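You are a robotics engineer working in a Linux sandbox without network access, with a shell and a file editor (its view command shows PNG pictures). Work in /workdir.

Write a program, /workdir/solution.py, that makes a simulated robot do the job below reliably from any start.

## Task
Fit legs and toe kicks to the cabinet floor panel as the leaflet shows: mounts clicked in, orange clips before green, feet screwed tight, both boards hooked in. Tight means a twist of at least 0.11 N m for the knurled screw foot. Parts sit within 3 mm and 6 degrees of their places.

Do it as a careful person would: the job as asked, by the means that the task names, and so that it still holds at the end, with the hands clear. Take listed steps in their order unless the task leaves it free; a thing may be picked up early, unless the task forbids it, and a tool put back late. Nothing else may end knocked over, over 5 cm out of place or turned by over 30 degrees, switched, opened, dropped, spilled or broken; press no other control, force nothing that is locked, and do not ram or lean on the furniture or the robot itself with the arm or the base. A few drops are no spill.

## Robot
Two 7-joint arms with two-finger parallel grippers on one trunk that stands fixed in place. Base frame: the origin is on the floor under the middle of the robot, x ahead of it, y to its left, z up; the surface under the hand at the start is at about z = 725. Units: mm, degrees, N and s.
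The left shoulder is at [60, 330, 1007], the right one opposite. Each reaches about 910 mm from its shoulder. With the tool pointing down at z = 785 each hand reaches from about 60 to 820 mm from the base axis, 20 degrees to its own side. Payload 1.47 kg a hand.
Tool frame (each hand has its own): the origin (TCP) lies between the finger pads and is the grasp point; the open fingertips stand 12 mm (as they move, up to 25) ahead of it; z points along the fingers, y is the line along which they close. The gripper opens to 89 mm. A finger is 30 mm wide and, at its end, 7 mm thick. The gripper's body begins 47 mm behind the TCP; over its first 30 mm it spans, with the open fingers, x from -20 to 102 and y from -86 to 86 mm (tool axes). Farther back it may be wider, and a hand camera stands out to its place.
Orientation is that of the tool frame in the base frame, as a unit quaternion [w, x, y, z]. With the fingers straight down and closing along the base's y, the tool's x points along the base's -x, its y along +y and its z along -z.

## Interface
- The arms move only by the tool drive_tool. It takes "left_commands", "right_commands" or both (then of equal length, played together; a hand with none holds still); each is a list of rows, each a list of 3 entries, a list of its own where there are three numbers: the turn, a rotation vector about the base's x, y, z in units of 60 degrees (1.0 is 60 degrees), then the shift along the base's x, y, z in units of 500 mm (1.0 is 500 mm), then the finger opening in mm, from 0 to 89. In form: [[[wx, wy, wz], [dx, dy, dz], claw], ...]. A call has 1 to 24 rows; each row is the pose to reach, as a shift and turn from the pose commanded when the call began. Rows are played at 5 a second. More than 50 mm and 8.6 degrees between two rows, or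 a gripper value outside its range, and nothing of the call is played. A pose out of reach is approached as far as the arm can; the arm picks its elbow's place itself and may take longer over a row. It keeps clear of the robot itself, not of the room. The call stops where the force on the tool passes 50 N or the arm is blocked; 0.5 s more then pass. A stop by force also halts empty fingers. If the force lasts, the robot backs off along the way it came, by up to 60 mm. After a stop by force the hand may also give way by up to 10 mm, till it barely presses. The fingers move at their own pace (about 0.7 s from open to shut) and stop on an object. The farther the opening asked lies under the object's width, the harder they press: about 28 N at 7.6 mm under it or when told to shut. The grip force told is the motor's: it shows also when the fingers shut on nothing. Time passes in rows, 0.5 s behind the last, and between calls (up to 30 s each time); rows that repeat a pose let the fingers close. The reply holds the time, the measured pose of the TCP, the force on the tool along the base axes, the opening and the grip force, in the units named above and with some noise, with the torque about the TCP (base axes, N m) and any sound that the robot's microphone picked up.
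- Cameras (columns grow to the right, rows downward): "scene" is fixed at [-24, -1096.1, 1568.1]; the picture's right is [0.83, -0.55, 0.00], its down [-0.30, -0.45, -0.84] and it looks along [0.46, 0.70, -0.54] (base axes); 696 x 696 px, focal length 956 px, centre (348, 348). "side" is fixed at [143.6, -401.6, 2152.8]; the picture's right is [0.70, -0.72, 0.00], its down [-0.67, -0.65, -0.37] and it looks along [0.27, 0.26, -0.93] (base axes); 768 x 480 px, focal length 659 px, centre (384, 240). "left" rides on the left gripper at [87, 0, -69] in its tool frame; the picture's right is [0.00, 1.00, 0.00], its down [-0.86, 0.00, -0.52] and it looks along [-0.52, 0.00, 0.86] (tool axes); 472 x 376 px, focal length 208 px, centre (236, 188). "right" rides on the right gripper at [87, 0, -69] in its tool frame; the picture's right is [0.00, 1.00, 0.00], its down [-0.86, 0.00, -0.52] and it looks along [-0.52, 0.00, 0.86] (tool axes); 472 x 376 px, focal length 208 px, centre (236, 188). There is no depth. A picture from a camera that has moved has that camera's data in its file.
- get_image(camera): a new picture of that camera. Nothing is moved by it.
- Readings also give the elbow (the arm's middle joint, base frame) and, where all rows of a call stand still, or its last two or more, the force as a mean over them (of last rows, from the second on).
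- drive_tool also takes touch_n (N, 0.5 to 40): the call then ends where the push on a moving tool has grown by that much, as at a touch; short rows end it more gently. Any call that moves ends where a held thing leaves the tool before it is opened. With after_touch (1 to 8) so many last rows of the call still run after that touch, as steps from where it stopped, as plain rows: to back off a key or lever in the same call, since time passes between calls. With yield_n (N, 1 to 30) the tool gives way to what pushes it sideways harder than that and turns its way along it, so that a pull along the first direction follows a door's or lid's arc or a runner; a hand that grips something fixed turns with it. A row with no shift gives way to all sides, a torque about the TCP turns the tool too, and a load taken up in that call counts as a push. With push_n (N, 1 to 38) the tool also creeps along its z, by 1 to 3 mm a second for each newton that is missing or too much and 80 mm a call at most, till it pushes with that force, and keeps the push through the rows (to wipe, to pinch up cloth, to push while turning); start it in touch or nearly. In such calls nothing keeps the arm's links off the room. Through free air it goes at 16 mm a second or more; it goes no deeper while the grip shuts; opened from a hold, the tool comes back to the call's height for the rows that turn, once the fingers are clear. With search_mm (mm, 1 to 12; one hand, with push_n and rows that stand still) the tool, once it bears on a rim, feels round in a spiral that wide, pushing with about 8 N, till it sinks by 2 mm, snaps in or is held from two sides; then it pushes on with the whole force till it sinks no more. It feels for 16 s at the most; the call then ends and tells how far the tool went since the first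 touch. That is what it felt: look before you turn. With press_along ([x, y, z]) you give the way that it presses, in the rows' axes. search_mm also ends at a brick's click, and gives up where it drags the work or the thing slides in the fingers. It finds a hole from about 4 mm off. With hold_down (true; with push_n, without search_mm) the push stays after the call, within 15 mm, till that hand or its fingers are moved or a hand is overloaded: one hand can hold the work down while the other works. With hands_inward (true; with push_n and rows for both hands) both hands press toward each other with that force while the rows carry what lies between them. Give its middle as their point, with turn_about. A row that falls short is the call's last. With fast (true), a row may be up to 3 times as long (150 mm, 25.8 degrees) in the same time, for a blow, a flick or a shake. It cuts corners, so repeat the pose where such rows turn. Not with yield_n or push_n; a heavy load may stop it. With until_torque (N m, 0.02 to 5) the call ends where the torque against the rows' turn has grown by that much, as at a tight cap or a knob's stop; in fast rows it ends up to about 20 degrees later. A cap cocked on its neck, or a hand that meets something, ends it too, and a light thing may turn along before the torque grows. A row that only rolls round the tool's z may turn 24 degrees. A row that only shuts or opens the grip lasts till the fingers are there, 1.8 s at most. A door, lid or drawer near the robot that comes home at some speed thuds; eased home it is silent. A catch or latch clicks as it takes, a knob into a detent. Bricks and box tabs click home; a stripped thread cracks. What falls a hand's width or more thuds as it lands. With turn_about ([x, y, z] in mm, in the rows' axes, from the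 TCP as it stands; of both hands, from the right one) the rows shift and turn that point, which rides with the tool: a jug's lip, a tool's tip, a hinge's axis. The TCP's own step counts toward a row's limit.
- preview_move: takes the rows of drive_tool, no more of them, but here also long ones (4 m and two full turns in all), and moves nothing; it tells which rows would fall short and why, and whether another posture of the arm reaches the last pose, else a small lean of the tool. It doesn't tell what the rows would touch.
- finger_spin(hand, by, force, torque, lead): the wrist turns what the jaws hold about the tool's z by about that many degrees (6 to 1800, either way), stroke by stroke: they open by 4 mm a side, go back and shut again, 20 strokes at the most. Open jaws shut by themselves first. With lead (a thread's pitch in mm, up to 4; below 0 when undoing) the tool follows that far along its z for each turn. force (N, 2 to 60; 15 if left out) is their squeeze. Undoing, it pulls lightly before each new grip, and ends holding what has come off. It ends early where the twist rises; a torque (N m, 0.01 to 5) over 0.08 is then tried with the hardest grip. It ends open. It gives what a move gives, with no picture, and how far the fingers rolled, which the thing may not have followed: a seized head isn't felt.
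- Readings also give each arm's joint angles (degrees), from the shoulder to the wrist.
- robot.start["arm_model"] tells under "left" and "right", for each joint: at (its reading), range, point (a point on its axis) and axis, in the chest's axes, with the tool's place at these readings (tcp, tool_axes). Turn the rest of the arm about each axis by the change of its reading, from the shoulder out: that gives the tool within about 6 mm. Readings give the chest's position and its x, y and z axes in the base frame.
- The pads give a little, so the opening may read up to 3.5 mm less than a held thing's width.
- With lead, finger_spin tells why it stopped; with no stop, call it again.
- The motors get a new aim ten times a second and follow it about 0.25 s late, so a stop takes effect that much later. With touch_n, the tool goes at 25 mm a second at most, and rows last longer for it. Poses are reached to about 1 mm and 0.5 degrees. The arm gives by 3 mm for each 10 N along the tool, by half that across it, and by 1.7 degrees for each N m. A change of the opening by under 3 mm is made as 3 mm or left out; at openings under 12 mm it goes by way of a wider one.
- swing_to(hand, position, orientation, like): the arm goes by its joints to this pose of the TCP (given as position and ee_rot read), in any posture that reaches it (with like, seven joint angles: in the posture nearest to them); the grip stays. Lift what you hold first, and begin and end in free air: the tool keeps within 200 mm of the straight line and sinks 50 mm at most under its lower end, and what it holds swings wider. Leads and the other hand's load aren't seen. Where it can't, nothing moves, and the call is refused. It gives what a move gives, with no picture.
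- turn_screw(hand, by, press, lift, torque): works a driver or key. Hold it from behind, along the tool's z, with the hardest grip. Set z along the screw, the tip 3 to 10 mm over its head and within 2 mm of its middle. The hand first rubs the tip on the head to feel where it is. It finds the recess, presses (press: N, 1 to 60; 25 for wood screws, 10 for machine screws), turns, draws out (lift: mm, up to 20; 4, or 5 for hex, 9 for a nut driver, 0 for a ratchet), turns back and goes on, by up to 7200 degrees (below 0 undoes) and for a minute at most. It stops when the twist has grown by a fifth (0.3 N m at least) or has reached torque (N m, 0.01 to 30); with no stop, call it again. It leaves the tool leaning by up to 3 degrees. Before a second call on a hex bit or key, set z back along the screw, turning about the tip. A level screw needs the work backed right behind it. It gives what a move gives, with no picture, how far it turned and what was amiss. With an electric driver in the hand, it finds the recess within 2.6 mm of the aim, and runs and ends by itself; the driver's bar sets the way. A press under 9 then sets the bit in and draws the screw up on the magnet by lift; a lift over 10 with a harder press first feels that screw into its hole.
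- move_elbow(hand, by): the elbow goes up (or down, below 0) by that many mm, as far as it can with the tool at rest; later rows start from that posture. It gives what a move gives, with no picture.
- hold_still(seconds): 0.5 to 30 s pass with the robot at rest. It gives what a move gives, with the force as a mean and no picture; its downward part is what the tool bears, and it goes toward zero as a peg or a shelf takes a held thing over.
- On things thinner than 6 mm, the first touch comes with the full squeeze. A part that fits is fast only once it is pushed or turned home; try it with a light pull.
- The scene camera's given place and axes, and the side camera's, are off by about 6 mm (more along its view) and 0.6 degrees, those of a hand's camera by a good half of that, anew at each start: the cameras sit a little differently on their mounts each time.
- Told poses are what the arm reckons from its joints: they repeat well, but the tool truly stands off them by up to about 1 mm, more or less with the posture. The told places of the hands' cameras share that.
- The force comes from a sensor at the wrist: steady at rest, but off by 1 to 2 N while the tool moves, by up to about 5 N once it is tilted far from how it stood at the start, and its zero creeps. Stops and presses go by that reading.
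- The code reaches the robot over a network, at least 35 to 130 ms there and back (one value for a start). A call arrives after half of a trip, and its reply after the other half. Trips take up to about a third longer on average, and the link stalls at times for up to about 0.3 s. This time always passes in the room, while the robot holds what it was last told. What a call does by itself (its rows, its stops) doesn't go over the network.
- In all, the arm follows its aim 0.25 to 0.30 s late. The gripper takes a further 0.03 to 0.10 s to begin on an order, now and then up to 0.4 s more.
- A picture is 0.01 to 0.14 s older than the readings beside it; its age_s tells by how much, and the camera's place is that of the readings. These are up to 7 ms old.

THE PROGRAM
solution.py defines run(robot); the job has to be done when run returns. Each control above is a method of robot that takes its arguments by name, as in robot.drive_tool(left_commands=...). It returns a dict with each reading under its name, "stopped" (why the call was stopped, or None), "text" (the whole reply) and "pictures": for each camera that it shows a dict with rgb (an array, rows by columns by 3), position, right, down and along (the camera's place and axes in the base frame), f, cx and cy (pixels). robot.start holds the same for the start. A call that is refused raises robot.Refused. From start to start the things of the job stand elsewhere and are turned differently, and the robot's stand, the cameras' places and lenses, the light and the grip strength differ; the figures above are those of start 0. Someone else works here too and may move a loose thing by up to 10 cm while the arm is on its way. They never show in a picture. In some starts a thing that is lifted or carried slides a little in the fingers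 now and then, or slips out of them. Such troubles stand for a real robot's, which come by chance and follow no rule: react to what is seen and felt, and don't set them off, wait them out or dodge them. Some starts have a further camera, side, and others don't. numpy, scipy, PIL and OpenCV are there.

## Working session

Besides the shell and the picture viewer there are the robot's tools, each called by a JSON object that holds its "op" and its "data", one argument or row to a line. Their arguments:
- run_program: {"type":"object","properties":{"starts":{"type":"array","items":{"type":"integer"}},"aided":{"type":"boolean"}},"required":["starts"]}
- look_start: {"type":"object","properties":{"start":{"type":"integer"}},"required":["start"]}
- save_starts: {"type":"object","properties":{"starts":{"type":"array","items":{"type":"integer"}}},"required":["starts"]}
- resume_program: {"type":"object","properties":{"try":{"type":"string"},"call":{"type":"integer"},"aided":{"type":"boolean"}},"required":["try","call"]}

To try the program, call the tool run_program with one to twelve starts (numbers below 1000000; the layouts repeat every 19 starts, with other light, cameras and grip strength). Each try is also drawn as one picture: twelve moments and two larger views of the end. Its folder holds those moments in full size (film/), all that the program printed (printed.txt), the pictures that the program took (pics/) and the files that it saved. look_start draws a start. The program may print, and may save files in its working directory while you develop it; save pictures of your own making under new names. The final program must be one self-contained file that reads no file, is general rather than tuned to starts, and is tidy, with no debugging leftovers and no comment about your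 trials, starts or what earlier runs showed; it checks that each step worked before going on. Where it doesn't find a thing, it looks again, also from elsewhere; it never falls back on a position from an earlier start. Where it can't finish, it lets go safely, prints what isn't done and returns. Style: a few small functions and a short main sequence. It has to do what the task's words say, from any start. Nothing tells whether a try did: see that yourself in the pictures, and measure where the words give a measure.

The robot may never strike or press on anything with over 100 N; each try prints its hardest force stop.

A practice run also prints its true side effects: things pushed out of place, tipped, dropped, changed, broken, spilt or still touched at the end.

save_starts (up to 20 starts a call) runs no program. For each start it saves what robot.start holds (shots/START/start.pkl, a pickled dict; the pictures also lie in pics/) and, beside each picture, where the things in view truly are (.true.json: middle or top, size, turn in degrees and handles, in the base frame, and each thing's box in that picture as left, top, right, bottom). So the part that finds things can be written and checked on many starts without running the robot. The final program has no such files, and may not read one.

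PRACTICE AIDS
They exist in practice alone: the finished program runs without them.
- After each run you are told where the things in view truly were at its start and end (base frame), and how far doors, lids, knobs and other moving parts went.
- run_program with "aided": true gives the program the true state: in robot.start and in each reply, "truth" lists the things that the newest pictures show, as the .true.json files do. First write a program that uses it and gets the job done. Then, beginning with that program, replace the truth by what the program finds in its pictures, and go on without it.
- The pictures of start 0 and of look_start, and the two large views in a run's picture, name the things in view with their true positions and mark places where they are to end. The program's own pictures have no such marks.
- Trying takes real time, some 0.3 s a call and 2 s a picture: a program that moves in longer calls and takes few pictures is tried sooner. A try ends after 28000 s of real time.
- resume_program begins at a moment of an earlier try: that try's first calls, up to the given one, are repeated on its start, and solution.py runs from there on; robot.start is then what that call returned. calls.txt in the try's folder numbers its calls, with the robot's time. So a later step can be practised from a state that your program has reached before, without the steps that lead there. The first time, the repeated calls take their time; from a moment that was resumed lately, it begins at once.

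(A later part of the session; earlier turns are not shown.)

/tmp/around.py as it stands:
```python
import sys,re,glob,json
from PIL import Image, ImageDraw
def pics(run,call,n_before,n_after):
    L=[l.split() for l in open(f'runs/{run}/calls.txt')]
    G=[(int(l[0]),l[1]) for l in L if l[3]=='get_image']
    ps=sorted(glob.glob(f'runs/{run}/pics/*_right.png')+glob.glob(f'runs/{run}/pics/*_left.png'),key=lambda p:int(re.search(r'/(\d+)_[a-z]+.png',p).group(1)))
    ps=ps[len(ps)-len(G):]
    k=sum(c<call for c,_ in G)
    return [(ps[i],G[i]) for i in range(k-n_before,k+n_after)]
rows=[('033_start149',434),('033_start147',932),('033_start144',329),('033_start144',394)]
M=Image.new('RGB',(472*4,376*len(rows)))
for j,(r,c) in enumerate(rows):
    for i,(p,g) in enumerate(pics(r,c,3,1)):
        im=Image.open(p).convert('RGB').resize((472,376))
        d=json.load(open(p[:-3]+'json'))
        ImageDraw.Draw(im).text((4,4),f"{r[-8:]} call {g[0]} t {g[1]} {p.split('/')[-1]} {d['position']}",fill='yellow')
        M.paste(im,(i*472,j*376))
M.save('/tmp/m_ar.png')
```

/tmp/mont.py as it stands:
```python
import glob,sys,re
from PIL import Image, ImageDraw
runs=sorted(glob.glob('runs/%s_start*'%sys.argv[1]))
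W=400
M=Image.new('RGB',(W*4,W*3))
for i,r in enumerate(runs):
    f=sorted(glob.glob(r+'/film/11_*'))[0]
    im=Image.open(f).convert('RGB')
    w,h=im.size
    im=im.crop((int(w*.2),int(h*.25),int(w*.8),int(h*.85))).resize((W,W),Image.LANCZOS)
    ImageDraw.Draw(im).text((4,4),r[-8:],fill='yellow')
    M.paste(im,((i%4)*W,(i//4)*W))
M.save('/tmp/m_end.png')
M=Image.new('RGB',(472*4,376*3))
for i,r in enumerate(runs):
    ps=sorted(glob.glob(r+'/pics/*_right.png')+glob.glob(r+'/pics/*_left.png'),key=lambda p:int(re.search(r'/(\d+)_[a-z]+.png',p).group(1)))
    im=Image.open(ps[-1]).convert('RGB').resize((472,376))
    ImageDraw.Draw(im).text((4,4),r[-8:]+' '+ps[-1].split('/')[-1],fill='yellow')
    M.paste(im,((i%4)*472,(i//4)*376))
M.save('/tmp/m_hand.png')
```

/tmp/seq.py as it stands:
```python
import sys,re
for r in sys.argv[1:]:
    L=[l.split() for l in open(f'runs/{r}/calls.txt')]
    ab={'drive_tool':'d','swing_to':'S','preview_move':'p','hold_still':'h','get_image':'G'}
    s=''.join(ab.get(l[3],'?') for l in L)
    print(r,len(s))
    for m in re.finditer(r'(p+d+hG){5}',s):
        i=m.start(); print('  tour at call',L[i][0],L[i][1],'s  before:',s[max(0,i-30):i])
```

{"op": "run_program", "data": {
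  "starts": [151,152,153,154,155,156,157,158,159,160,161,162]
}}

```text
start 151: the program ran to its end; ended at 1799 s after 1086 calls; force stops 0; side effects: none; picture: runs/037_start151/film.png
truly, at the start (base frame, mm): square cabinet leg middle [714.0, 192.0, 772.0], turned 145.0 degrees; square cabinet leg middle [468.0, 109.0, 772.0], turned 116.0 degrees; square cabinet leg middle [683.0, 332.0, 772.0], turned -171.0 degrees; square cabinet leg middle [779.0, 278.0, 772.0], turned -30.0 degrees; orange kick clip middle [569.0, -610.0, 732.0], turned 48.0 degrees; orange kick clip middle [693.0, -414.0, 732.0], turned 122.0 degrees; green kick clip middle [716.0, -309.0, 732.0], turned -1.0 degrees; green kick clip middle [876.0, -399.0, 732.0], turned 53.0 degrees; long toe kick middle [577.0, 272.0, 779.0], turned -179.0 degrees; short toe kick middle [598.0, -480.0, 779.0], turned 1.0 degrees; black leg mount middle [416.0, -44.0, 740.0], turned -164.0 degrees; knurled screw foot middle [428.0, -303.0, 743.0], turned -177.0 degrees; black leg mount middle [433.0, 193.0, 740.0], turned -88.0 degrees; knurled screw foot middle [461.0, -400.0, 743.0], turned 122.0 degrees; black leg mount middle [639.0, 172.0, 740.0], turned -18.0 degrees; knurled screw foot middle [500.0, -295.0, 743.0], turned -87.0 degrees
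truly, at the end (base frame, mm): square cabinet leg middle [521.0, -190.0, 793.0], turned 90.0 degrees; square cabinet leg middle [660.0, -191.0, 793.0], turned 89.0 degrees; square cabinet leg middle [521.0, -10.0, 793.0], turned 179.0 degrees; square cabinet leg middle [661.0, -10.0, 793.0], turned -1.0 degrees; orange kick clip middle [509.0, -10.0, 774.0], turned -90.0 degrees; orange kick clip middle [508.0, -190.0, 774.0], turned -91.0 degrees; green kick clip middle [661.0, -203.0, 774.0], turned -1.0 degrees; green kick clip middle [521.0, -202.0, 788.0], turned -1.0 degrees; long toe kick middle [477.0, -100.0, 793.0], turned -90.0 degrees; short toe kick middle [598.0, -234.0, 793.0], turned 0.0 degrees; black leg mount middle [661.0, -190.0, 752.0], turned 180.0 degrees; knurled screw foot middle [521.0, -10.0, 839.0], turned -140.0 degrees; black leg mount middle [521.0, -10.0, 752.0], turned 0.0 degrees; knurled screw foot middle [660.0, -191.0, 839.0], turned 157.0 degrees; black leg mount middle [661.0, -10.0, 752.0], turned 0.0 degrees; knurled screw foot middle [521.0, -190.0, 839.0], turned 8.0 degrees
Looking again, as the leg would not go in.

start 152: the program ran to its end; ended at 1662 s after 1011 calls; force stops 0; side effects: none; picture: runs/037_start152/film.png
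truly, at the start (base frame, mm): square cabinet leg middle [727.0, 229.0, 772.0], turned 150.0 degrees; square cabinet leg middle [503.0, 386.0, 772.0], turned -172.0 degrees; square cabinet leg middle [711.0, 158.0, 772.0], turned 152.0 degrees; square cabinet leg middle [565.0, 416.0, 772.0], turned 135.0 degrees; orange kick clip middle [440.0, -322.0, 732.0], turned -39.0 degrees; orange kick clip middle [762.0, -151.0, 732.0], turned 0.0 degrees; green kick clip middle [662.0, -525.0, 732.0], turned -114.0 degrees; green kick clip middle [825.0, -358.0, 732.0], turned -117.0 degrees; long toe kick middle [582.0, 324.0, 779.0], turned 179.0 degrees; short toe kick middle [639.0, -416.0, 779.0], turned -1.0 degrees; black leg mount middle [468.0, 143.0, 740.0], turned -180.0 degrees; knurled screw foot middle [434.0, -451.0, 743.0], turned -24.0 degrees; black leg mount middle [443.0, 253.0, 740.0], turned 177.0 degrees; knurled screw foot middle [560.0, -500.0, 743.0], turned 175.0 degrees; black leg mount middle [539.0, 151.0, 740.0], turned -90.0 degrees; knurled screw foot middle [665.0, -268.0, 743.0], turned -106.0 degrees
truly, at the end (base frame, mm): square cabinet leg middle [662.0, -141.0, 793.0], turned 89.0 degrees; square cabinet leg middle [662.0, 39.0, 793.0], turned -90.0 degrees; square cabinet leg middle [521.0, -140.0, 793.0], turned 90.0 degrees; square cabinet leg middle [522.0, 39.0, 793.0], turned 90.0 degrees; orange kick clip middle [509.0, 39.0, 774.0], turned -90.0 degrees; orange kick clip middle [509.0, -141.0, 774.0], turned -90.0 degrees; green kick clip middle [662.0, -154.0, 774.0], turned -1.0 degrees; green kick clip middle [522.0, -153.0, 788.0], turned 0.0 degrees; long toe kick middle [477.0, -50.0, 793.0], turned -90.0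 degrees; short toe kick middle [598.0, -186.0, 793.0], turned 0.0 degrees; black leg mount middle [662.0, -141.0, 752.0], turned 90.0 degrees; knurled screw foot middle [522.0, 39.0, 839.0], turned 41.0 degrees; black leg mount middle [662.0, 39.0, 752.0], turned -90.0 degrees; knurled screw foot middle [662.0, -141.0, 839.0], turned -91.0 degrees; black leg mount middle [522.0, -141.0, 752.0], turned 180.0 degrees; knurled screw foot middle [662.0, 39.0, 839.0], turned -69.0 degrees
Looking again, as one mount has been moved.

start 153: the program ran to its end; ended at 1696 s after 1013 calls; force stops 0; side effects: none; picture: runs/037_start153/film.png
truly, at the start (base frame, mm): square cabinet leg middle [717.0, 46.0, 772.0], turned -131.0 degrees; square cabinet leg middle [678.0, 206.0, 772.0], turned -11.0 degrees; square cabinet leg middle [851.0, 129.0, 772.0], turned 54.0 degrees; square cabinet leg middle [760.0, -113.0, 772.0], turned -42.0 degrees; orange kick clip middle [585.0, -365.0, 732.0], turned -99.0 degrees; orange kick clip middle [591.0, -632.0, 732.0], turned 167.0 degrees; green kick clip middle [731.0, -438.0, 732.0], turned 100.0 degrees; green kick clip middle [579.0, -447.0, 732.0], turned 77.0 degrees; long toe kick middle [559.0, 137.0, 775.0], turned -5.0 degrees; short toe kick middle [610.0, -514.0, 779.0], turned -1.0 degrees; black leg mount middle [499.0, 63.0, 740.0], turned -90.0 degrees; knurled screw foot middle [480.0, -376.0, 743.0], turned 58.0 degrees; black leg mount middle [612.0, 58.0, 740.0], turned -97.0 degrees; knurled screw foot middle [433.0, -480.0, 743.0], turned 107.0 degrees; black leg mount middle [469.0, 288.0, 740.0], turned -23.0 degrees; knurled screw foot middle [416.0, -156.0, 743.0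], turned -76.0 degrees
truly, at the end (base frame, mm): square cabinet leg middle [520.0, -240.0, 793.0], turned 179.0 degrees; square cabinet leg middle [660.0, -240.0, 793.0], turned -90.0 degrees; square cabinet leg middle [521.0, -60.0, 793.0], turned 90.0 degrees; square cabinet leg middle [661.0, -60.0, 793.0], turned -90.0 degrees; orange kick clip middle [508.0, -60.0, 774.0], turned -90.0 degrees; orange kick clip middle [508.0, -240.0, 774.0], turned -90.0 degrees; green kick clip middle [660.0, -252.0, 774.0], turned 0.0 degrees; green kick clip middle [520.0, -252.0, 788.0], turned -1.0 degrees; long toe kick middle [477.0, -151.0, 793.0], turned -90.0 degrees; short toe kick middle [597.0, -284.0, 793.0], turned 0.0 degrees; black leg mount middle [660.0, -60.0, 752.0], turned 180.0 degrees; knurled screw foot middle [661.0, -60.0, 839.0], turned 92.0 degrees; black leg mount middle [520.0, -240.0, 752.0], turned 180.0 degrees; knurled screw foot middle [660.0, -240.0, 839.0], turned 112.0 degrees; black leg mount middle [660.0, -240.0, 752.0], turned -90.0 degrees; knurled screw foot middle [521.0, -60.0, 839.0], turned -42.0 degrees
Looking again, as the part is not in the fingers.

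start 154: the program ran to its end; ended at 1692 s after 1046 calls; force stops 0; side effects: none; picture: runs/037_start154/film.png
truly, at the start (base frame, mm): square cabinet leg middle [599.0, 143.0, 772.0], turned 141.0 degrees; square cabinet leg middle [906.0, 211.0, 772.0], turned 147.0 degrees; square cabinet leg middle [853.0, 243.0, 772.0], turned 4.0 degrees; square cabinet leg middle [899.0, 360.0, 772.0], turned 74.0 degrees; orange kick clip middle [777.0, -345.0, 732.0], turned -126.0 degrees; orange kick clip middle [536.0, -338.0, 732.0], turned -84.0 degrees; green kick clip middle [612.0, -256.0, 732.0], turned -16.0 degrees; green kick clip middle [893.0, -341.0, 732.0], turned 78.0 degrees; long toe kick middle [692.0, 326.0, 779.0], turned 177.0 degrees; short toe kick middle [705.0, -421.0, 779.0], turned 0.0 degrees; black leg mount middle [757.0, 208.0, 740.0], turned 171.0 degrees; knurled screw foot middle [499.0, -213.0, 743.0], turned 124.0 degrees; black leg mount middle [521.0, 204.0, 740.0], turned -48.0 degrees; knurled screw foot middle [601.0, -530.0, 743.0], turned -97.0 degrees; black leg mount middle [512.0, 1.0, 740.0], turned -12.0 degrees; knurled screw foot middle [655.0, -344.0, 743.0], turned -22.0 degrees
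truly, at the end (base frame, mm): square cabinet leg middle [763.0, -140.0, 793.0], turned 89.0 degrees; square cabinet leg middle [762.0, 40.0, 793.0], turned 180.0 degrees; square cabinet leg middle [622.0, -140.0, 793.0], turned 0.0 degrees; square cabinet leg middle [622.0, 40.0, 793.0], turned 90.0 degrees; orange kick clip middle [610.0, -140.0, 774.0], turned -90.0 degrees; orange kick clip middle [610.0, 40.0, 774.0], turned -90.0 degrees; green kick clip middle [763.0, -152.0, 774.0], turned -1.0 degrees; green kick clip middle [622.0, -152.0, 788.0], turned 0.0 degrees; long toe kick middle [578.0, -51.0, 793.0], turned -90.0 degrees; short toe kick middle [699.0, -184.0, 793.0], turned 0.0 degrees; black leg mount middle [762.0, 40.0, 752.0], turned -180.0 degrees; knurled screw foot middle [762.0, 40.0, 839.0], turned 158.0 degrees; black leg mount middle [763.0, -140.0, 752.0], turned -90.0 degrees; knurled screw foot middle [622.0, 40.0, 839.0], turned -31.0 degrees; black leg mount middle [623.0, -140.0, 752.0], turned -90.0 degrees; knurled screw foot middle [622.0, -140.0, 839.0], turned -16.0 degrees

start 155: the program ran to its end; ended at 1670 s after 998 calls; force stops 0; side effects: none; picture: runs/037_start155/film.png
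truly, at the start (base frame, mm): square cabinet leg middle [762.0, -63.0, 772.0], turned 85.0 degrees; square cabinet leg middle [441.0, 221.0, 772.0], turned 91.0 degrees; square cabinet leg middle [887.0, 194.0, 772.0], turned 159.0 degrees; square cabinet leg middle [733.0, 201.0, 772.0], turned -20.0 degrees; orange kick clip middle [688.0, -300.0, 732.0], turned -73.0 degrees; orange kick clip middle [779.0, -396.0, 732.0], turned -105.0 degrees; green kick clip middle [678.0, -383.0, 732.0], turned 48.0 degrees; green kick clip middle [525.0, -622.0, 732.0], turned 61.0 degrees; long toe kick middle [584.0, 283.0, 779.0], turned -178.0 degrees; short toe kick middle [557.0, -481.0, 779.0], turned 1.0 degrees; black leg mount middle [515.0, 110.0, 740.0], turned -30.0 degrees; knurled screw foot middle [390.0, -265.0, 743.0], turned 53.0 degrees; black leg mount middle [521.0, 368.0, 740.0], turned -73.0 degrees; knurled screw foot middle [456.0, -390.0, 743.0], turned 117.0 degrees; black leg mount middle [658.0, 118.0, 740.0], turned 2.0 degrees; knurled screw foot middle [568.0, -305.0, 743.0], turned -158.0 degrees
truly, at the end (base frame, mm): square cabinet leg middle [661.0, -10.0, 793.0], turned 89.0 degrees; square cabinet leg middle [662.0, -191.0, 793.0], turned 0.0 degrees; square cabinet leg middle [521.0, -10.0, 793.0], turned 180.0 degrees; square cabinet leg middle [521.0, -190.0, 793.0], turned -90.0 degrees; orange kick clip middle [509.0, -10.0, 774.0], turned -91.0 degrees; orange kick clip middle [509.0, -190.0, 774.0], turned -90.0 degrees; green kick clip middle [522.0, -203.0, 788.0], turned 1.0 degrees; green kick clip middle [662.0, -203.0, 774.0], turned 1.0 degrees; long toe kick middle [476.0, -99.0, 793.0], turned -90.0 degrees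; short toe kick middle [600.0, -235.0, 793.0], turned 0.0 degrees; black leg mount middle [661.0, -190.0, 752.0], turned -90.0 degrees; knurled screw foot middle [662.0, -191.0, 839.0], turned 58.0 degrees; black leg mount middle [522.0, -10.0, 752.0], turned 180.0 degrees; knurled screw foot middle [521.0, -10.0, 839.0], turned 156.0 degrees; black leg mount middle [662.0, -10.0, 752.0], turned 0.0 degrees; knurled screw foot middle [661.0, -10.0, 839.0], turned -123.0 degrees
Looking again, as one foot has been moved.

start 156: the program ran to its end; ended at 1552 s after 922 calls; force stops 0; side effects: none; picture: runs/037_start156/film.png
truly, at the start (base frame, mm): square cabinet leg middle [541.0, 118.0, 772.0], turned -51.0 degrees; square cabinet leg middle [692.0, 101.0, 772.0], turned 124.0 degrees; square cabinet leg middle [771.0, -54.0, 772.0], turned 110.0 degrees; square cabinet leg middle [748.0, 153.0, 772.0], turned -80.0 degrees; orange kick clip middle [574.0, -324.0, 732.0], turned 176.0 degrees; orange kick clip middle [762.0, -240.0, 732.0], turned 4.0 degrees; green kick clip middle [731.0, -480.0, 732.0], turned -170.0 degrees; green kick clip middle [824.0, -431.0, 732.0], turned -27.0 degrees; long toe kick middle [562.0, 330.0, 775.0], turned -166.0 degrees; short toe kick middle [480.0, -552.0, 775.0], turned 165.0 degrees; black leg mount middle [455.0, 114.0, 740.0], turned -142.0 degrees; knurled screw foot middle [481.0, -316.0, 743.0], turned -31.0 degrees; black leg mount middle [474.0, 210.0, 740.0], turned 46.0 degrees; knurled screw foot middle [399.0, -444.0, 743.0], turned 146.0 degrees; black leg mount middle [650.0, 180.0, 740.0], turned -178.0 degrees; knurled screw foot middle [723.0, -346.0, 743.0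], turned 95.0 degrees
truly, at the end (base frame, mm): square cabinet leg middle [661.0, -190.0, 793.0], turned -91.0 degrees; square cabinet leg middle [661.0, -10.0, 793.0], turned 180.0 degrees; square cabinet leg middle [521.0, -10.0, 793.0], turned 90.0 degrees; square cabinet leg middle [521.0, -190.0, 793.0], turned -180.0 degrees; orange kick clip middle [508.0, -10.0, 774.0], turned -90.0 degrees; orange kick clip middle [509.0, -190.0, 774.0], turned -90.0 degrees; green kick clip middle [661.0, -202.0, 774.0], turned 0.0 degrees; green kick clip middle [521.0, -203.0, 788.0], turned 0.0 degrees; long toe kick middle [477.0, -100.0, 793.0], turned -90.0 degrees; short toe kick middle [597.0, -235.0, 793.0], turned 0.0 degrees; black leg mount middle [521.0, -190.0, 752.0], turned -180.0 degrees; knurled screw foot middle [521.0, -10.0, 839.0], turned 5.0 degrees; black leg mount middle [661.0, -190.0, 752.0], turned 0.0 degrees; knurled screw foot middle [521.0, -190.0, 839.0], turned 124.0 degrees; black leg mount middle [661.0, -10.0, 752.0], turned -90.0 degrees; knurled screw foot middle [661.0, -10.0, 839.0], turned 130.0 degrees

start 157: the program ran to its end; ended at 1718 s after 1045 calls; force stops 0; side effects: none; picture: runs/037_start157/film.png
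truly, at the start (base frame, mm): square cabinet leg middle [789.0, 147.0, 772.0], turned 54.0 degrees; square cabinet leg middle [449.0, 410.0, 772.0], turned 127.0 degrees; square cabinet leg middle [609.0, 418.0, 772.0], turned 23.0 degrees; square cabinet leg middle [816.0, 223.0, 772.0], turned -34.0 degrees; orange kick clip middle [649.0, -258.0, 732.0], turned 158.0 degrees; orange kick clip middle [550.0, -340.0, 732.0], turned 85.0 degrees; green kick clip middle [742.0, -249.0, 732.0], turned -98.0 degrees; green kick clip middle [690.0, -383.0, 732.0], turned -84.0 degrees; long toe kick middle [590.0, 327.0, 779.0], turned -180.0 degrees; short toe kick middle [595.0, -488.0, 775.0], turned -2.0 degrees; black leg mount middle [440.0, 152.0, 740.0], turned -111.0 degrees; knurled screw foot middle [410.0, -221.0, 743.0], turned -98.0 degrees; black leg mount middle [434.0, 241.0, 740.0], turned -164.0 degrees; knurled screw foot middle [497.0, -412.0, 743.0], turned 83.0 degrees; black leg mount middle [554.0, 213.0, 740.0], turned 80.0 degrees; knurled screw foot middle [541.0, -255.0, 743.0], turned -4.0 degrees
truly, at the end (base frame, mm): square cabinet leg middle [521.0, 40.0, 793.0], turned 90.0 degrees; square cabinet leg middle [521.0, -140.0, 793.0], turned 90.0 degrees; square cabinet leg middle [661.0, 40.0, 793.0], turned 90.0 degrees; square cabinet leg middle [661.0, -140.0, 793.0], turned -1.0 degrees; orange kick clip middle [509.0, 40.0, 774.0], turned -90.0 degrees; orange kick clip middle [509.0, -140.0, 774.0], turned -90.0 degrees; green kick clip middle [661.0, -152.0, 774.0], turned 0.0 degrees; green kick clip middle [521.0, -152.0, 788.0], turned -1.0 degrees; long toe kick middle [476.0, -50.0, 793.0], turned -90.0 degrees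; short toe kick middle [597.0, -185.0, 793.0], turned 0.0 degrees; black leg mount middle [661.0, -140.0, 752.0], turned 180.0 degrees; knurled screw foot middle [661.0, 40.0, 839.0], turned -62.0 degrees; black leg mount middle [661.0, 40.0, 752.0], turned 180.0 degrees; knurled screw foot middle [521.0, -140.0, 839.0], turned 58.0 degrees; black leg mount middle [521.0, -140.0, 752.0], turned 0.0 degrees; knurled screw foot middle [661.0, -140.0, 839.0], turned -28.0 degrees
Looking again, as the mount slipped out of the fingers.
Looking again, as one green clip has been moved.

start 158: the program ran to its end; ended at 1564 s after 914 calls; force stops 0; side effects: none; picture: runs/037_start158/film.png
truly, at the start (base frame, mm): square cabinet leg middle [717.0, 134.0, 772.0], turned 85.0 degrees; square cabinet leg middle [420.0, -83.0, 772.0], turned -17.0 degrees; square cabinet leg middle [885.0, 192.0, 772.0], turned -43.0 degrees; square cabinet leg middle [788.0, 142.0, 772.0], turned -152.0 degrees; orange kick clip middle [660.0, -398.0, 732.0], turned -144.0 degrees; orange kick clip middle [650.0, -309.0, 732.0], turned -5.0 degrees; green kick clip middle [732.0, -298.0, 732.0], turned -93.0 degrees; green kick clip middle [752.0, -411.0, 732.0], turned 71.0 degrees; long toe kick middle [560.0, 323.0, 779.0], turned -166.0 degrees; short toe kick middle [594.0, -485.0, 779.0], turned 3.0 degrees; black leg mount middle [447.0, 99.0, 740.0], turned -102.0 degrees; knurled screw foot middle [465.0, -332.0, 743.0], turned -90.0 degrees; black leg mount middle [473.0, 177.0, 740.0], turned -4.0 degrees; knurled screw foot middle [653.0, -592.0, 743.0], turned 20.0 degrees; black leg mount middle [540.0, 100.0, 740.0], turned 158.0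 degrees; knurled screw foot middle [565.0, -348.0, 743.0], turned -109.0 degrees
truly, at the end (base frame, mm): square cabinet leg middle [521.0, -190.0, 793.0], turned 0.0 degrees; square cabinet leg middle [661.0, -190.0, 793.0], turned -91.0 degrees; square cabinet leg middle [521.0, -10.0, 793.0], turned -1.0 degrees; square cabinet leg middle [661.0, -10.0, 793.0], turned 180.0 degrees; orange kick clip middle [509.0, -10.0, 774.0], turned -91.0 degrees; orange kick clip middle [509.0, -190.0, 774.0], turned -91.0 degrees; green kick clip middle [521.0, -203.0, 788.0], turned -1.0 degrees; green kick clip middle [661.0, -203.0, 774.0], turned -1.0 degrees; long toe kick middle [477.0, -100.0, 793.0], turned -90.0 degrees; short toe kick middle [599.0, -235.0, 793.0], turned 0.0 degrees; black leg mount middle [521.0, -190.0, 752.0], turned 180.0 degrees; knurled screw foot middle [521.0, -190.0, 839.0], turned -54.0 degrees; black leg mount middle [661.0, -11.0, 752.0], turned 0.0 degrees; knurled screw foot middle [521.0, -10.0, 839.0], turned 86.0 degrees; black leg mount middle [661.0, -191.0, 752.0], turned 90.0 degrees; knurled screw foot middle [661.0, -10.0, 839.0], turned -73.0 degrees

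start 159: the program ran to its end; ended at 1514 s after 898 calls; force stops 0; side effects: none; picture: runs/037_start159/film.png
truly, at the start (base frame, mm): square cabinet leg middle [715.0, 179.0, 772.0], turned -113.0 degrees; square cabinet leg middle [442.0, 176.0, 772.0], turned -119.0 degrees; square cabinet leg middle [518.0, 371.0, 772.0], turned -98.0 degrees; square cabinet leg middle [842.0, 243.0, 772.0], turned 49.0 degrees; orange kick clip middle [866.0, -383.0, 732.0], turned 164.0 degrees; orange kick clip middle [741.0, -306.0, 732.0], turned -157.0 degrees; green kick clip middle [736.0, -235.0, 732.0], turned -91.0 degrees; green kick clip middle [776.0, -399.0, 732.0], turned 148.0 degrees; long toe kick middle [713.0, 332.0, 779.0], turned -174.0 degrees; short toe kick middle [539.0, -498.0, 775.0], turned -25.0 degrees; black leg mount middle [414.0, 41.0, 740.0], turned 167.0 degrees; knurled screw foot middle [473.0, -278.0, 743.0], turned -100.0 degrees; black leg mount middle [464.0, 290.0, 740.0], turned -107.0 degrees; knurled screw foot middle [442.0, -386.0, 743.0], turned 28.0 degrees; black leg mount middle [722.0, 243.0, 740.0], turned 170.0 degrees; knurled screw foot middle [623.0, -256.0, 743.0], turned -175.0 degrees
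truly, at the end (base frame, mm): square cabinet leg middle [520.0, -140.0, 793.0], turned 179.0 degrees; square cabinet leg middle [660.0, -140.0, 793.0], turned 180.0 degrees; square cabinet leg middle [660.0, 40.0, 793.0], turned -90.0 degrees; square cabinet leg middle [520.0, 40.0, 793.0], turned 89.0 degrees; orange kick clip middle [508.0, -140.0, 774.0], turned -90.0 degrees; orange kick clip middle [508.0, 40.0, 774.0], turned -90.0 degrees; green kick clip middle [660.0, -153.0, 774.0], turned 0.0 degrees; green kick clip middle [520.0, -152.0, 788.0], turned -1.0 degrees; long toe kick middle [476.0, -50.0, 793.0], turned -90.0 degrees; short toe kick middle [596.0, -185.0, 793.0], turned 0.0 degrees; black leg mount middle [660.0, -140.0, 752.0], turned 90.0 degrees; knurled screw foot middle [660.0, -140.0, 839.0], turned -95.0 degrees; black leg mount middle [520.0, -140.0, 752.0], turned 180.0 degrees; knurled screw foot middle [520.0, -140.0, 839.0], turned 4.0 degrees; black leg mount middle [520.0, 40.0, 752.0], turned -90.0 degrees; knurled screw foot middle [520.0, 40.0, 839.0], turned -140.0 degrees

start 160: the program ran to its end; ended at 1516 s after 900 calls; force stops 0; side effects: none; picture: runs/037_start160/film.png
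truly, at the start (base frame, mm): square cabinet leg middle [748.0, 163.0, 772.0], turned -24.0 degrees; square cabinet leg middle [764.0, 281.0, 772.0], turned 135.0 degrees; square cabinet leg middle [760.0, -39.0, 772.0], turned -175.0 degrees; square cabinet leg middle [759.0, 222.0, 772.0], turned 39.0 degrees; orange kick clip middle [633.0, -259.0, 732.0], turned -114.0 degrees; orange kick clip middle [447.0, -384.0, 732.0], turned -174.0 degrees; green kick clip middle [702.0, -405.0, 732.0], turned -114.0 degrees; green kick clip middle [737.0, -265.0, 732.0], turned 21.0 degrees; long toe kick middle [550.0, 365.0, 779.0], turned 175.0 degrees; short toe kick middle [650.0, -513.0, 775.0], turned 22.0 degrees; black leg mount middle [486.0, 171.0, 740.0], turned -20.0 degrees; knurled screw foot middle [542.0, -318.0, 743.0], turned -101.0 degrees; black leg mount middle [513.0, 268.0, 740.0], turned -85.0 degrees; knurled screw foot middle [438.0, -295.0, 743.0], turned -13.0 degrees; black leg mount middle [600.0, 155.0, 740.0], turned 108.0 degrees; knurled screw foot middle [414.0, -179.0, 743.0], turned -115.0 degrees
truly, at the end (base frame, mm): square cabinet leg middle [521.0, 40.0, 793.0], turned -1.0 degrees; square cabinet leg middle [521.0, -140.0, 793.0], turned -1.0 degrees; square cabinet leg middle [661.0, -140.0, 793.0], turned 179.0 degrees; square cabinet leg middle [661.0, 40.0, 793.0], turned 0.0 degrees; orange kick clip middle [508.0, 40.0, 774.0], turned -90.0 degrees; orange kick clip middle [509.0, -140.0, 774.0], turned -91.0 degrees; green kick clip middle [521.0, -152.0, 788.0], turned -1.0 degrees; green kick clip middle [661.0, -152.0, 774.0], turned 0.0 degrees; long toe kick middle [477.0, -50.0, 793.0], turned -90.0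 degrees; short toe kick middle [598.0, -184.0, 793.0], turned 0.0 degrees; black leg mount middle [661.0, -140.0, 752.0], turned -90.0 degrees; knurled screw foot middle [521.0, 40.0, 839.0], turned -66.0 degrees; black leg mount middle [521.0, -140.0, 752.0], turned -180.0 degrees; knurled screw foot middle [661.0, -140.0, 839.0], turned -8.0 degrees; black leg mount middle [661.0, 40.0, 752.0], turned 90.0 degrees; knurled screw foot middle [661.0, 40.0, 839.0], turned -79.0 degrees

start 161: the program ran to its end; ended at 1574 s after 940 calls; force stops 0; side effects: none; picture: runs/037_start161/film.png
truly, at the start (base frame, mm): square cabinet leg middle [708.0, 362.0, 772.0], turned -135.0 degrees; square cabinet leg middle [534.0, 214.0, 772.0], turned -2.0 degrees; square cabinet leg middle [757.0, 111.0, 772.0], turned -64.0 degrees; square cabinet leg middle [675.0, 209.0, 772.0], turned -32.0 degrees; orange kick clip middle [611.0, -327.0, 732.0], turned -176.0 degrees; orange kick clip middle [541.0, -325.0, 732.0], turned -4.0 degrees; green kick clip middle [754.0, -320.0, 732.0], turned -81.0 degrees; green kick clip middle [799.0, -434.0, 732.0], turned -115.0 degrees; long toe kick middle [646.0, 275.0, 779.0], turned -180.0 degrees; short toe kick middle [759.0, -505.0, 779.0], turned -1.0 degrees; black leg mount middle [461.0, 113.0, 740.0], turned 166.0 degrees; knurled screw foot middle [614.0, -612.0, 743.0], turned 120.0 degrees; black leg mount middle [471.0, 190.0, 740.0], turned 166.0 degrees; knurled screw foot middle [529.0, -449.0, 743.0], turned 74.0 degrees; black leg mount middle [578.0, 116.0, 740.0], turned -115.0 degrees; knurled screw foot middle [931.0, -318.0, 743.0], turned 47.0 degrees
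truly, at the end (base frame, mm): square cabinet leg middle [572.0, -9.0, 793.0], turned 180.0 degrees; square cabinet leg middle [712.0, -190.0, 793.0], turned -90.0 degrees; square cabinet leg middle [572.0, -189.0, 793.0], turned -180.0 degrees; square cabinet leg middle [712.0, -9.0, 793.0], turned -91.0 degrees; orange kick clip middle [560.0, -9.0, 774.0], turned -91.0 degrees; orange kick clip middle [560.0, -189.0, 774.0], turned -90.0 degrees; green kick clip middle [712.0, -201.0, 774.0], turned 0.0 degrees; green kick clip middle [572.0, -201.0, 788.0], turned 0.0 degrees; long toe kick middle [528.0, -99.0, 793.0], turned -90.0 degrees; short toe kick middle [651.0, -233.0, 793.0], turned 0.0 degrees; black leg mount middle [572.0, -189.0, 752.0], turned 90.0 degrees; knurled screw foot middle [712.0, -9.0, 839.0], turned -176.0 degrees; black leg mount middle [712.0, -9.0, 752.0], turned -180.0 degrees; knurled screw foot middle [572.0, -9.0, 839.0], turned 140.0 degrees; black leg mount middle [712.0, -189.0, 752.0], turned -180.0 degrees; knurled screw foot middle [572.0, -189.0, 839.0], turned 52.0 degrees

start 162: the program ran to its end; ended at 1888 s after 1142 calls; force stops 0; side effects: none; picture: runs/037_start162/film.png
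truly, at the start (base frame, mm): square cabinet leg middle [769.0, -45.0, 772.0], turned -82.0 degrees; square cabinet leg middle [671.0, 198.0, 772.0], turned 78.0 degrees; square cabinet leg middle [527.0, 126.0, 772.0], turned 118.0 degrees; square cabinet leg middle [803.0, 159.0, 772.0], turned 39.0 degrees; orange kick clip middle [679.0, -331.0, 732.0], turned -98.0 degrees; orange kick clip middle [570.0, -582.0, 732.0], turned -84.0 degrees; green kick clip middle [744.0, -545.0, 732.0], turned -34.0 degrees; green kick clip middle [775.0, -457.0, 732.0], turned 102.0 degrees; long toe kick middle [546.0, 322.0, 779.0], turned -179.0 degrees; short toe kick middle [576.0, -470.0, 779.0], turned 1.0 degrees; black leg mount middle [451.0, 143.0, 740.0], turned -161.0 degrees; knurled screw foot middle [416.0, -104.0, 743.0], turned 96.0 degrees; black leg mount middle [433.0, 256.0, 740.0], turned 85.0 degrees; knurled screw foot middle [465.0, -358.0, 743.0], turned -168.0 degrees; black leg mount middle [638.0, 98.0, 740.0], turned 172.0 degrees; knurled screw foot middle [563.0, -371.0, 743.0], turned -1.0 degrees
truly, at the end (base frame, mm): square cabinet leg middle [661.0, -10.0, 793.0], turned -90.0 degrees; square cabinet leg middle [521.0, -190.0, 793.0], turned 0.0 degrees; square cabinet leg middle [661.0, -190.0, 793.0], turned 90.0 degrees; square cabinet leg middle [521.0, -10.0, 793.0], turned 0.0 degrees; orange kick clip middle [509.0, -10.0, 774.0], turned -90.0 degrees; orange kick clip middle [508.0, -190.0, 774.0], turned -90.0 degrees; green kick clip middle [661.0, -202.0, 774.0], turned 0.0 degrees; green kick clip middle [520.0, -203.0, 788.0], turned 0.0 degrees; long toe kick middle [476.0, -99.0, 793.0], turned -90.0 degrees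; short toe kick middle [598.0, -234.0, 793.0], turned 0.0 degrees; black leg mount middle [661.0, -190.0, 752.0], turned -180.0 degrees; knurled screw foot middle [661.0, -190.0, 839.0], turned 102.0 degrees; black leg mount middle [521.0, -10.0, 752.0], turned -180.0 degrees; knurled screw foot middle [661.0, -10.0, 839.0], turned -132.0 degrees; black leg mount middle [521.0, -190.0, 752.0], turned -180.0 degrees; knurled screw foot middle [521.0, -10.0, 839.0], turned 35.0 degrees
Looking again, as the part is not in the fingers.
Looking again, as the leg would not go in.
```

```bash
cd /workdir && cmp solution.py final_037.py && python3 /tmp/mont.py 037 && python3 /tmp/seq.py 037_start153 037_start162 037_start151 037_start157 | grep -v "call [3-5][0-9] "
```

```text
037_start153 1013
  tour at call 272 397.2 s  before: ddhGddhGdhGddhGddhShGdhGddSddS
  tour at call 297 419.0 s  before: dSddSpdhGpdhGpdhGpdhGpdhGpdhGS
037_start162 1142
  tour at call 128 193.6 s  before: dhGddddSdhGdSpdhGddhGdddhdSddS
  tour at call 153 213.4 s  before: dSddSpdhGpdhGpdhGpdhGpdhGpdhGS
  tour at call 464 639.4 s  before: GdddhGdddhGdddhGhShGddhGddSddS
  tour at call 489 658.9 s  before: dSddSpdhGpdhGpdhGpdhGpdhGpdhGS
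037_start151 1086
  tour at call 384 534.6 s  before: hGdddhGdddhGdddhGhShGdhGddSddS
  tour at call 409 556.6 s  before: dSddSpdhGpdhGpdhGpdhGpdhGpdhGS
037_start157 1045
  tour at call 189 271.2 s  before: GddddSdhGpdhGddhGdddhGddhdSddS
  tour at call 214 290.8 s  before: dSddSpdhGpdhGpdhGpdhGpdhGpdhGS
  tour at call 481 666.4 s  before: GdhGdhGddddSdhGpddhGddhGhdSddS
  tour at call 506 685.7 s  before: dSddSpdhGpdhGpdhGpdhGpdhGpdhGS
```

View /tmp/m_end.png

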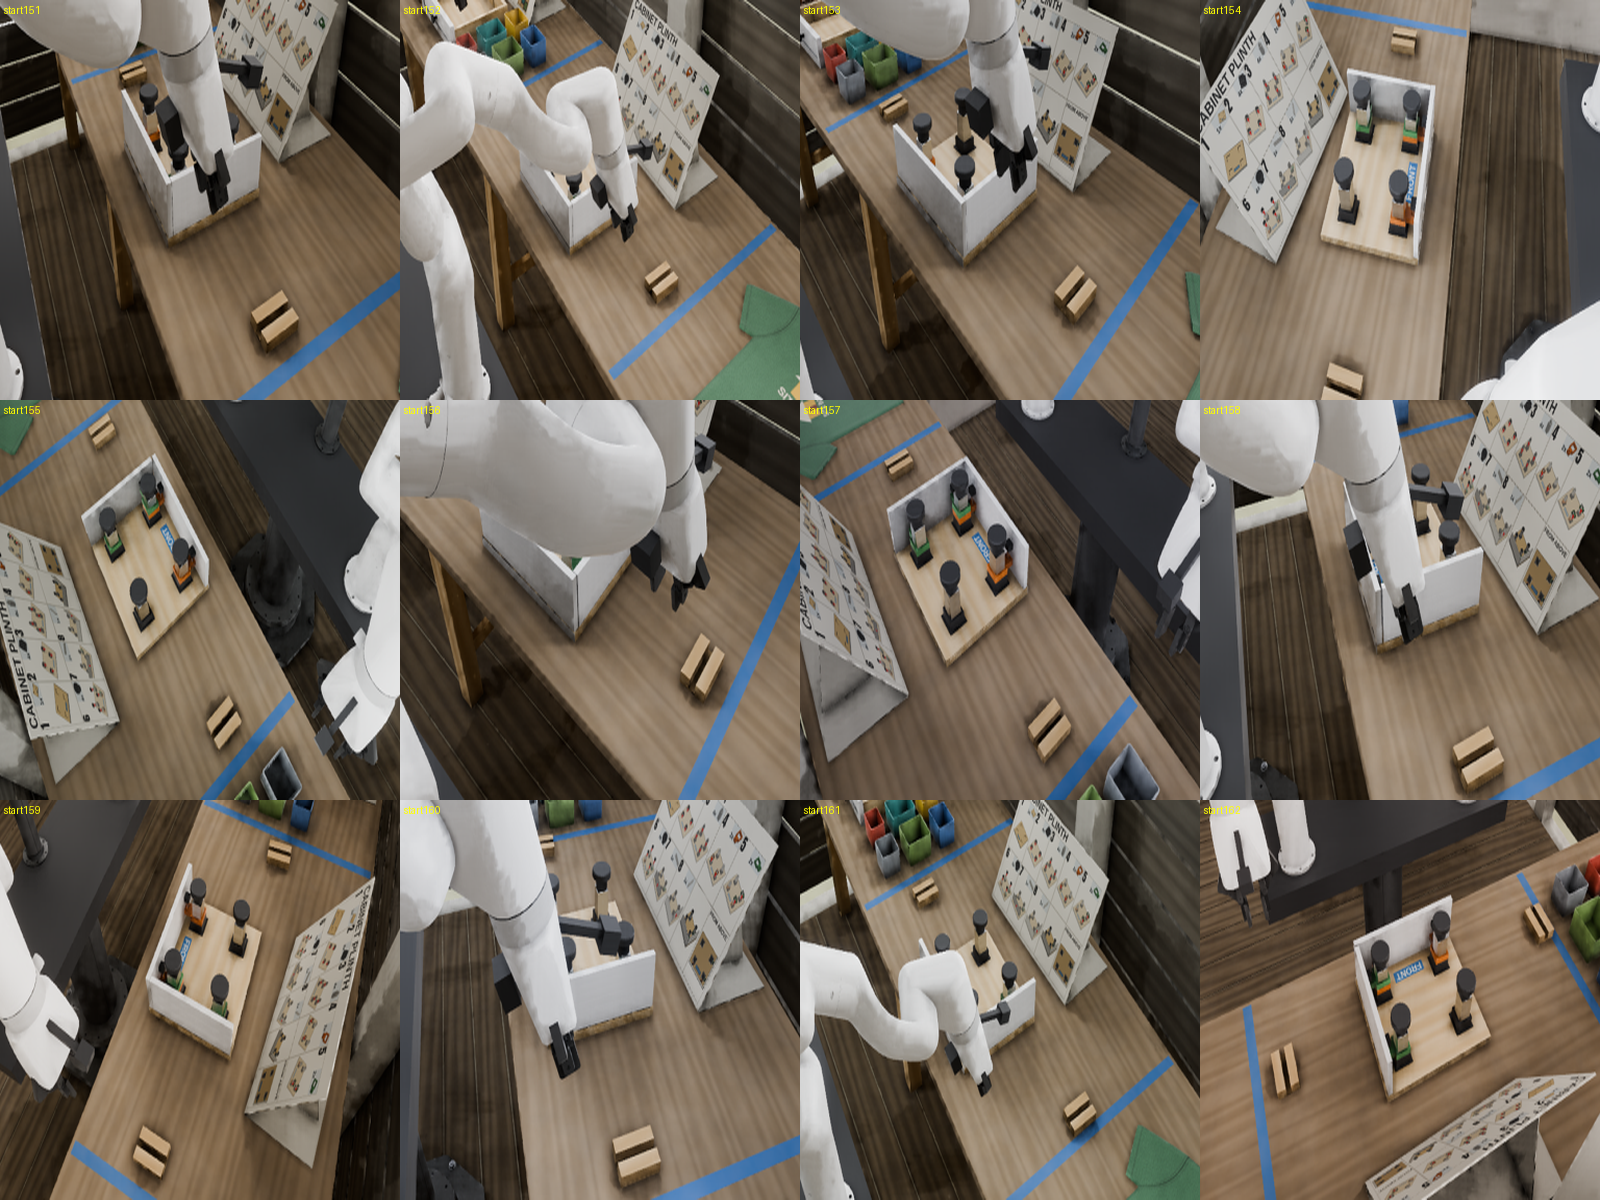

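View /tmp/m_hand.png

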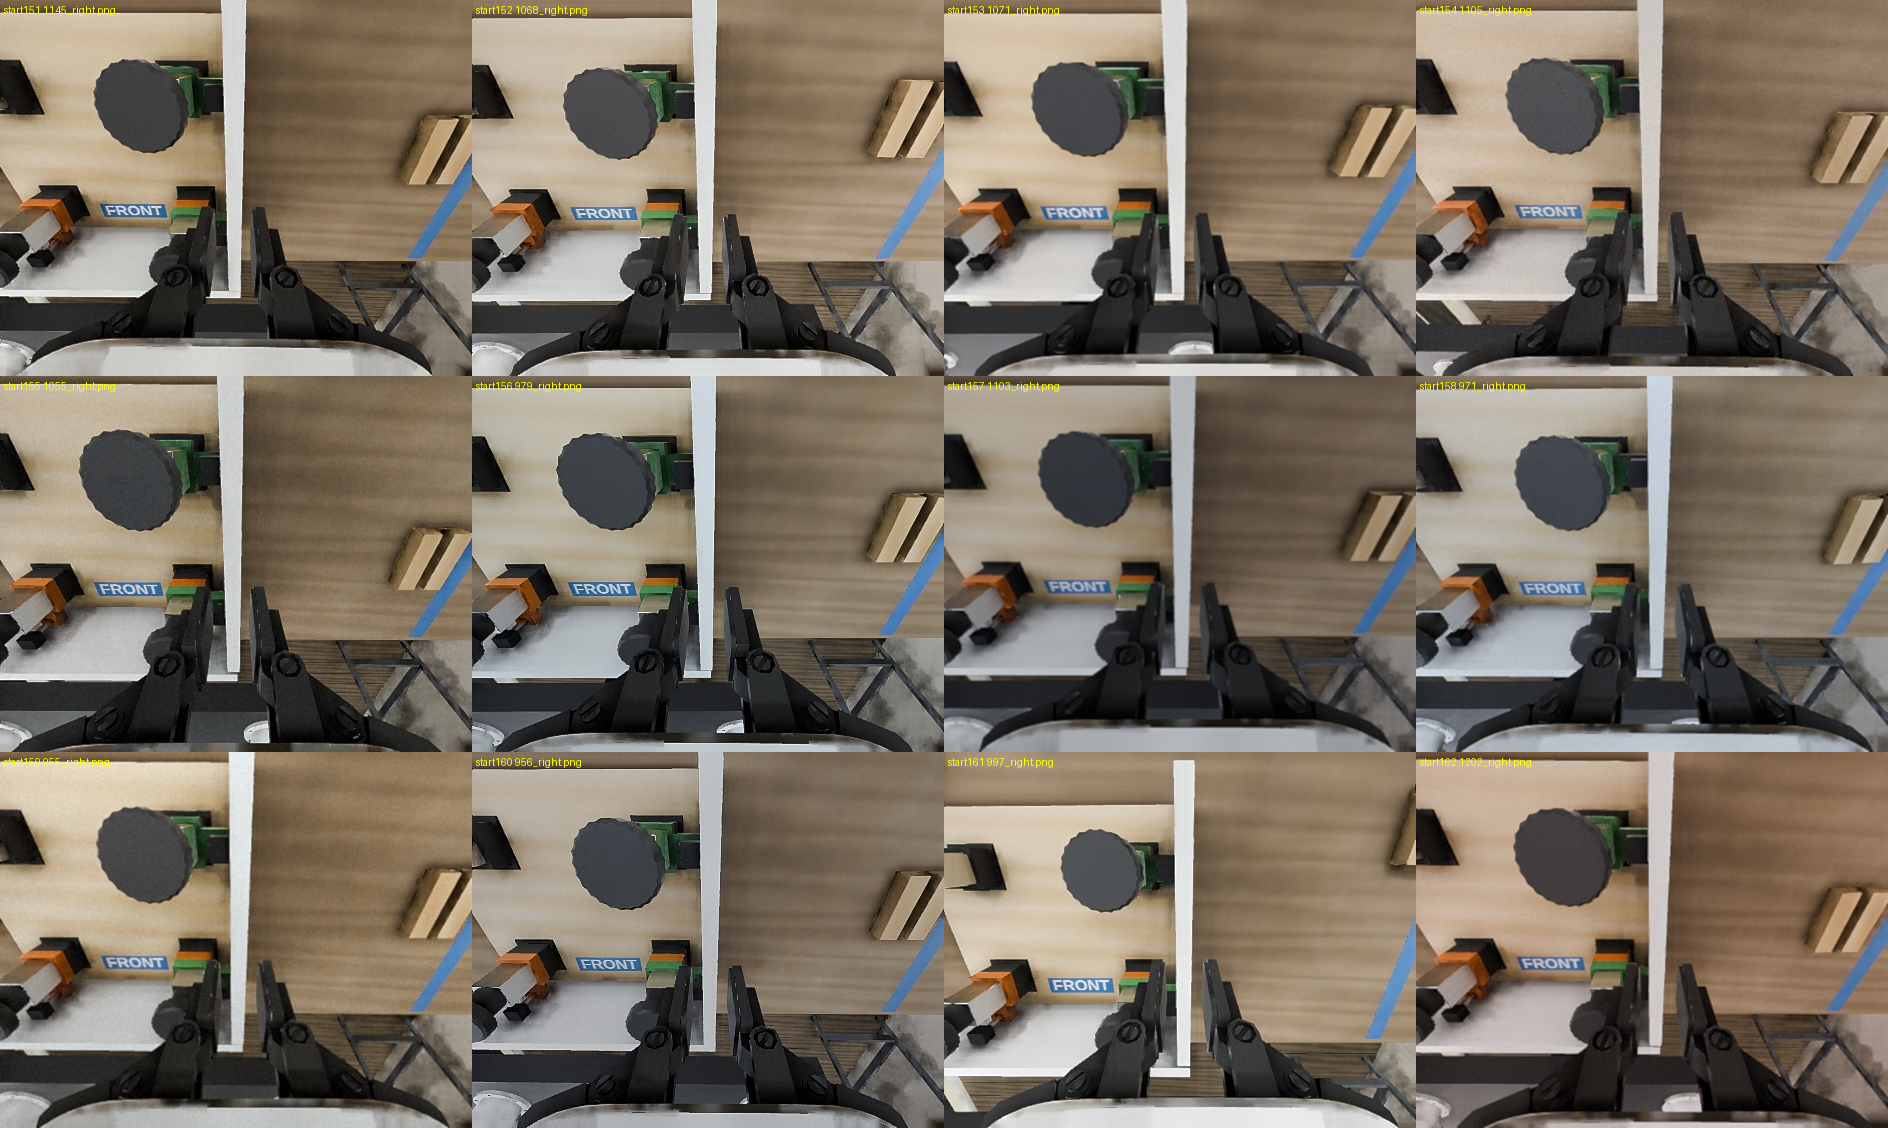

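```bash
cd /workdir && sed -i "s/^rows=.*/rows=[('037_start153',272),('037_start162',128),('037_start162',464),('037_start151',384)]/; s/pics(r,c,3,1)/pics(r,c,5,0)[:4]/" /tmp/around.py && python3 /tmp/around.py
```

```text
(no output)
```

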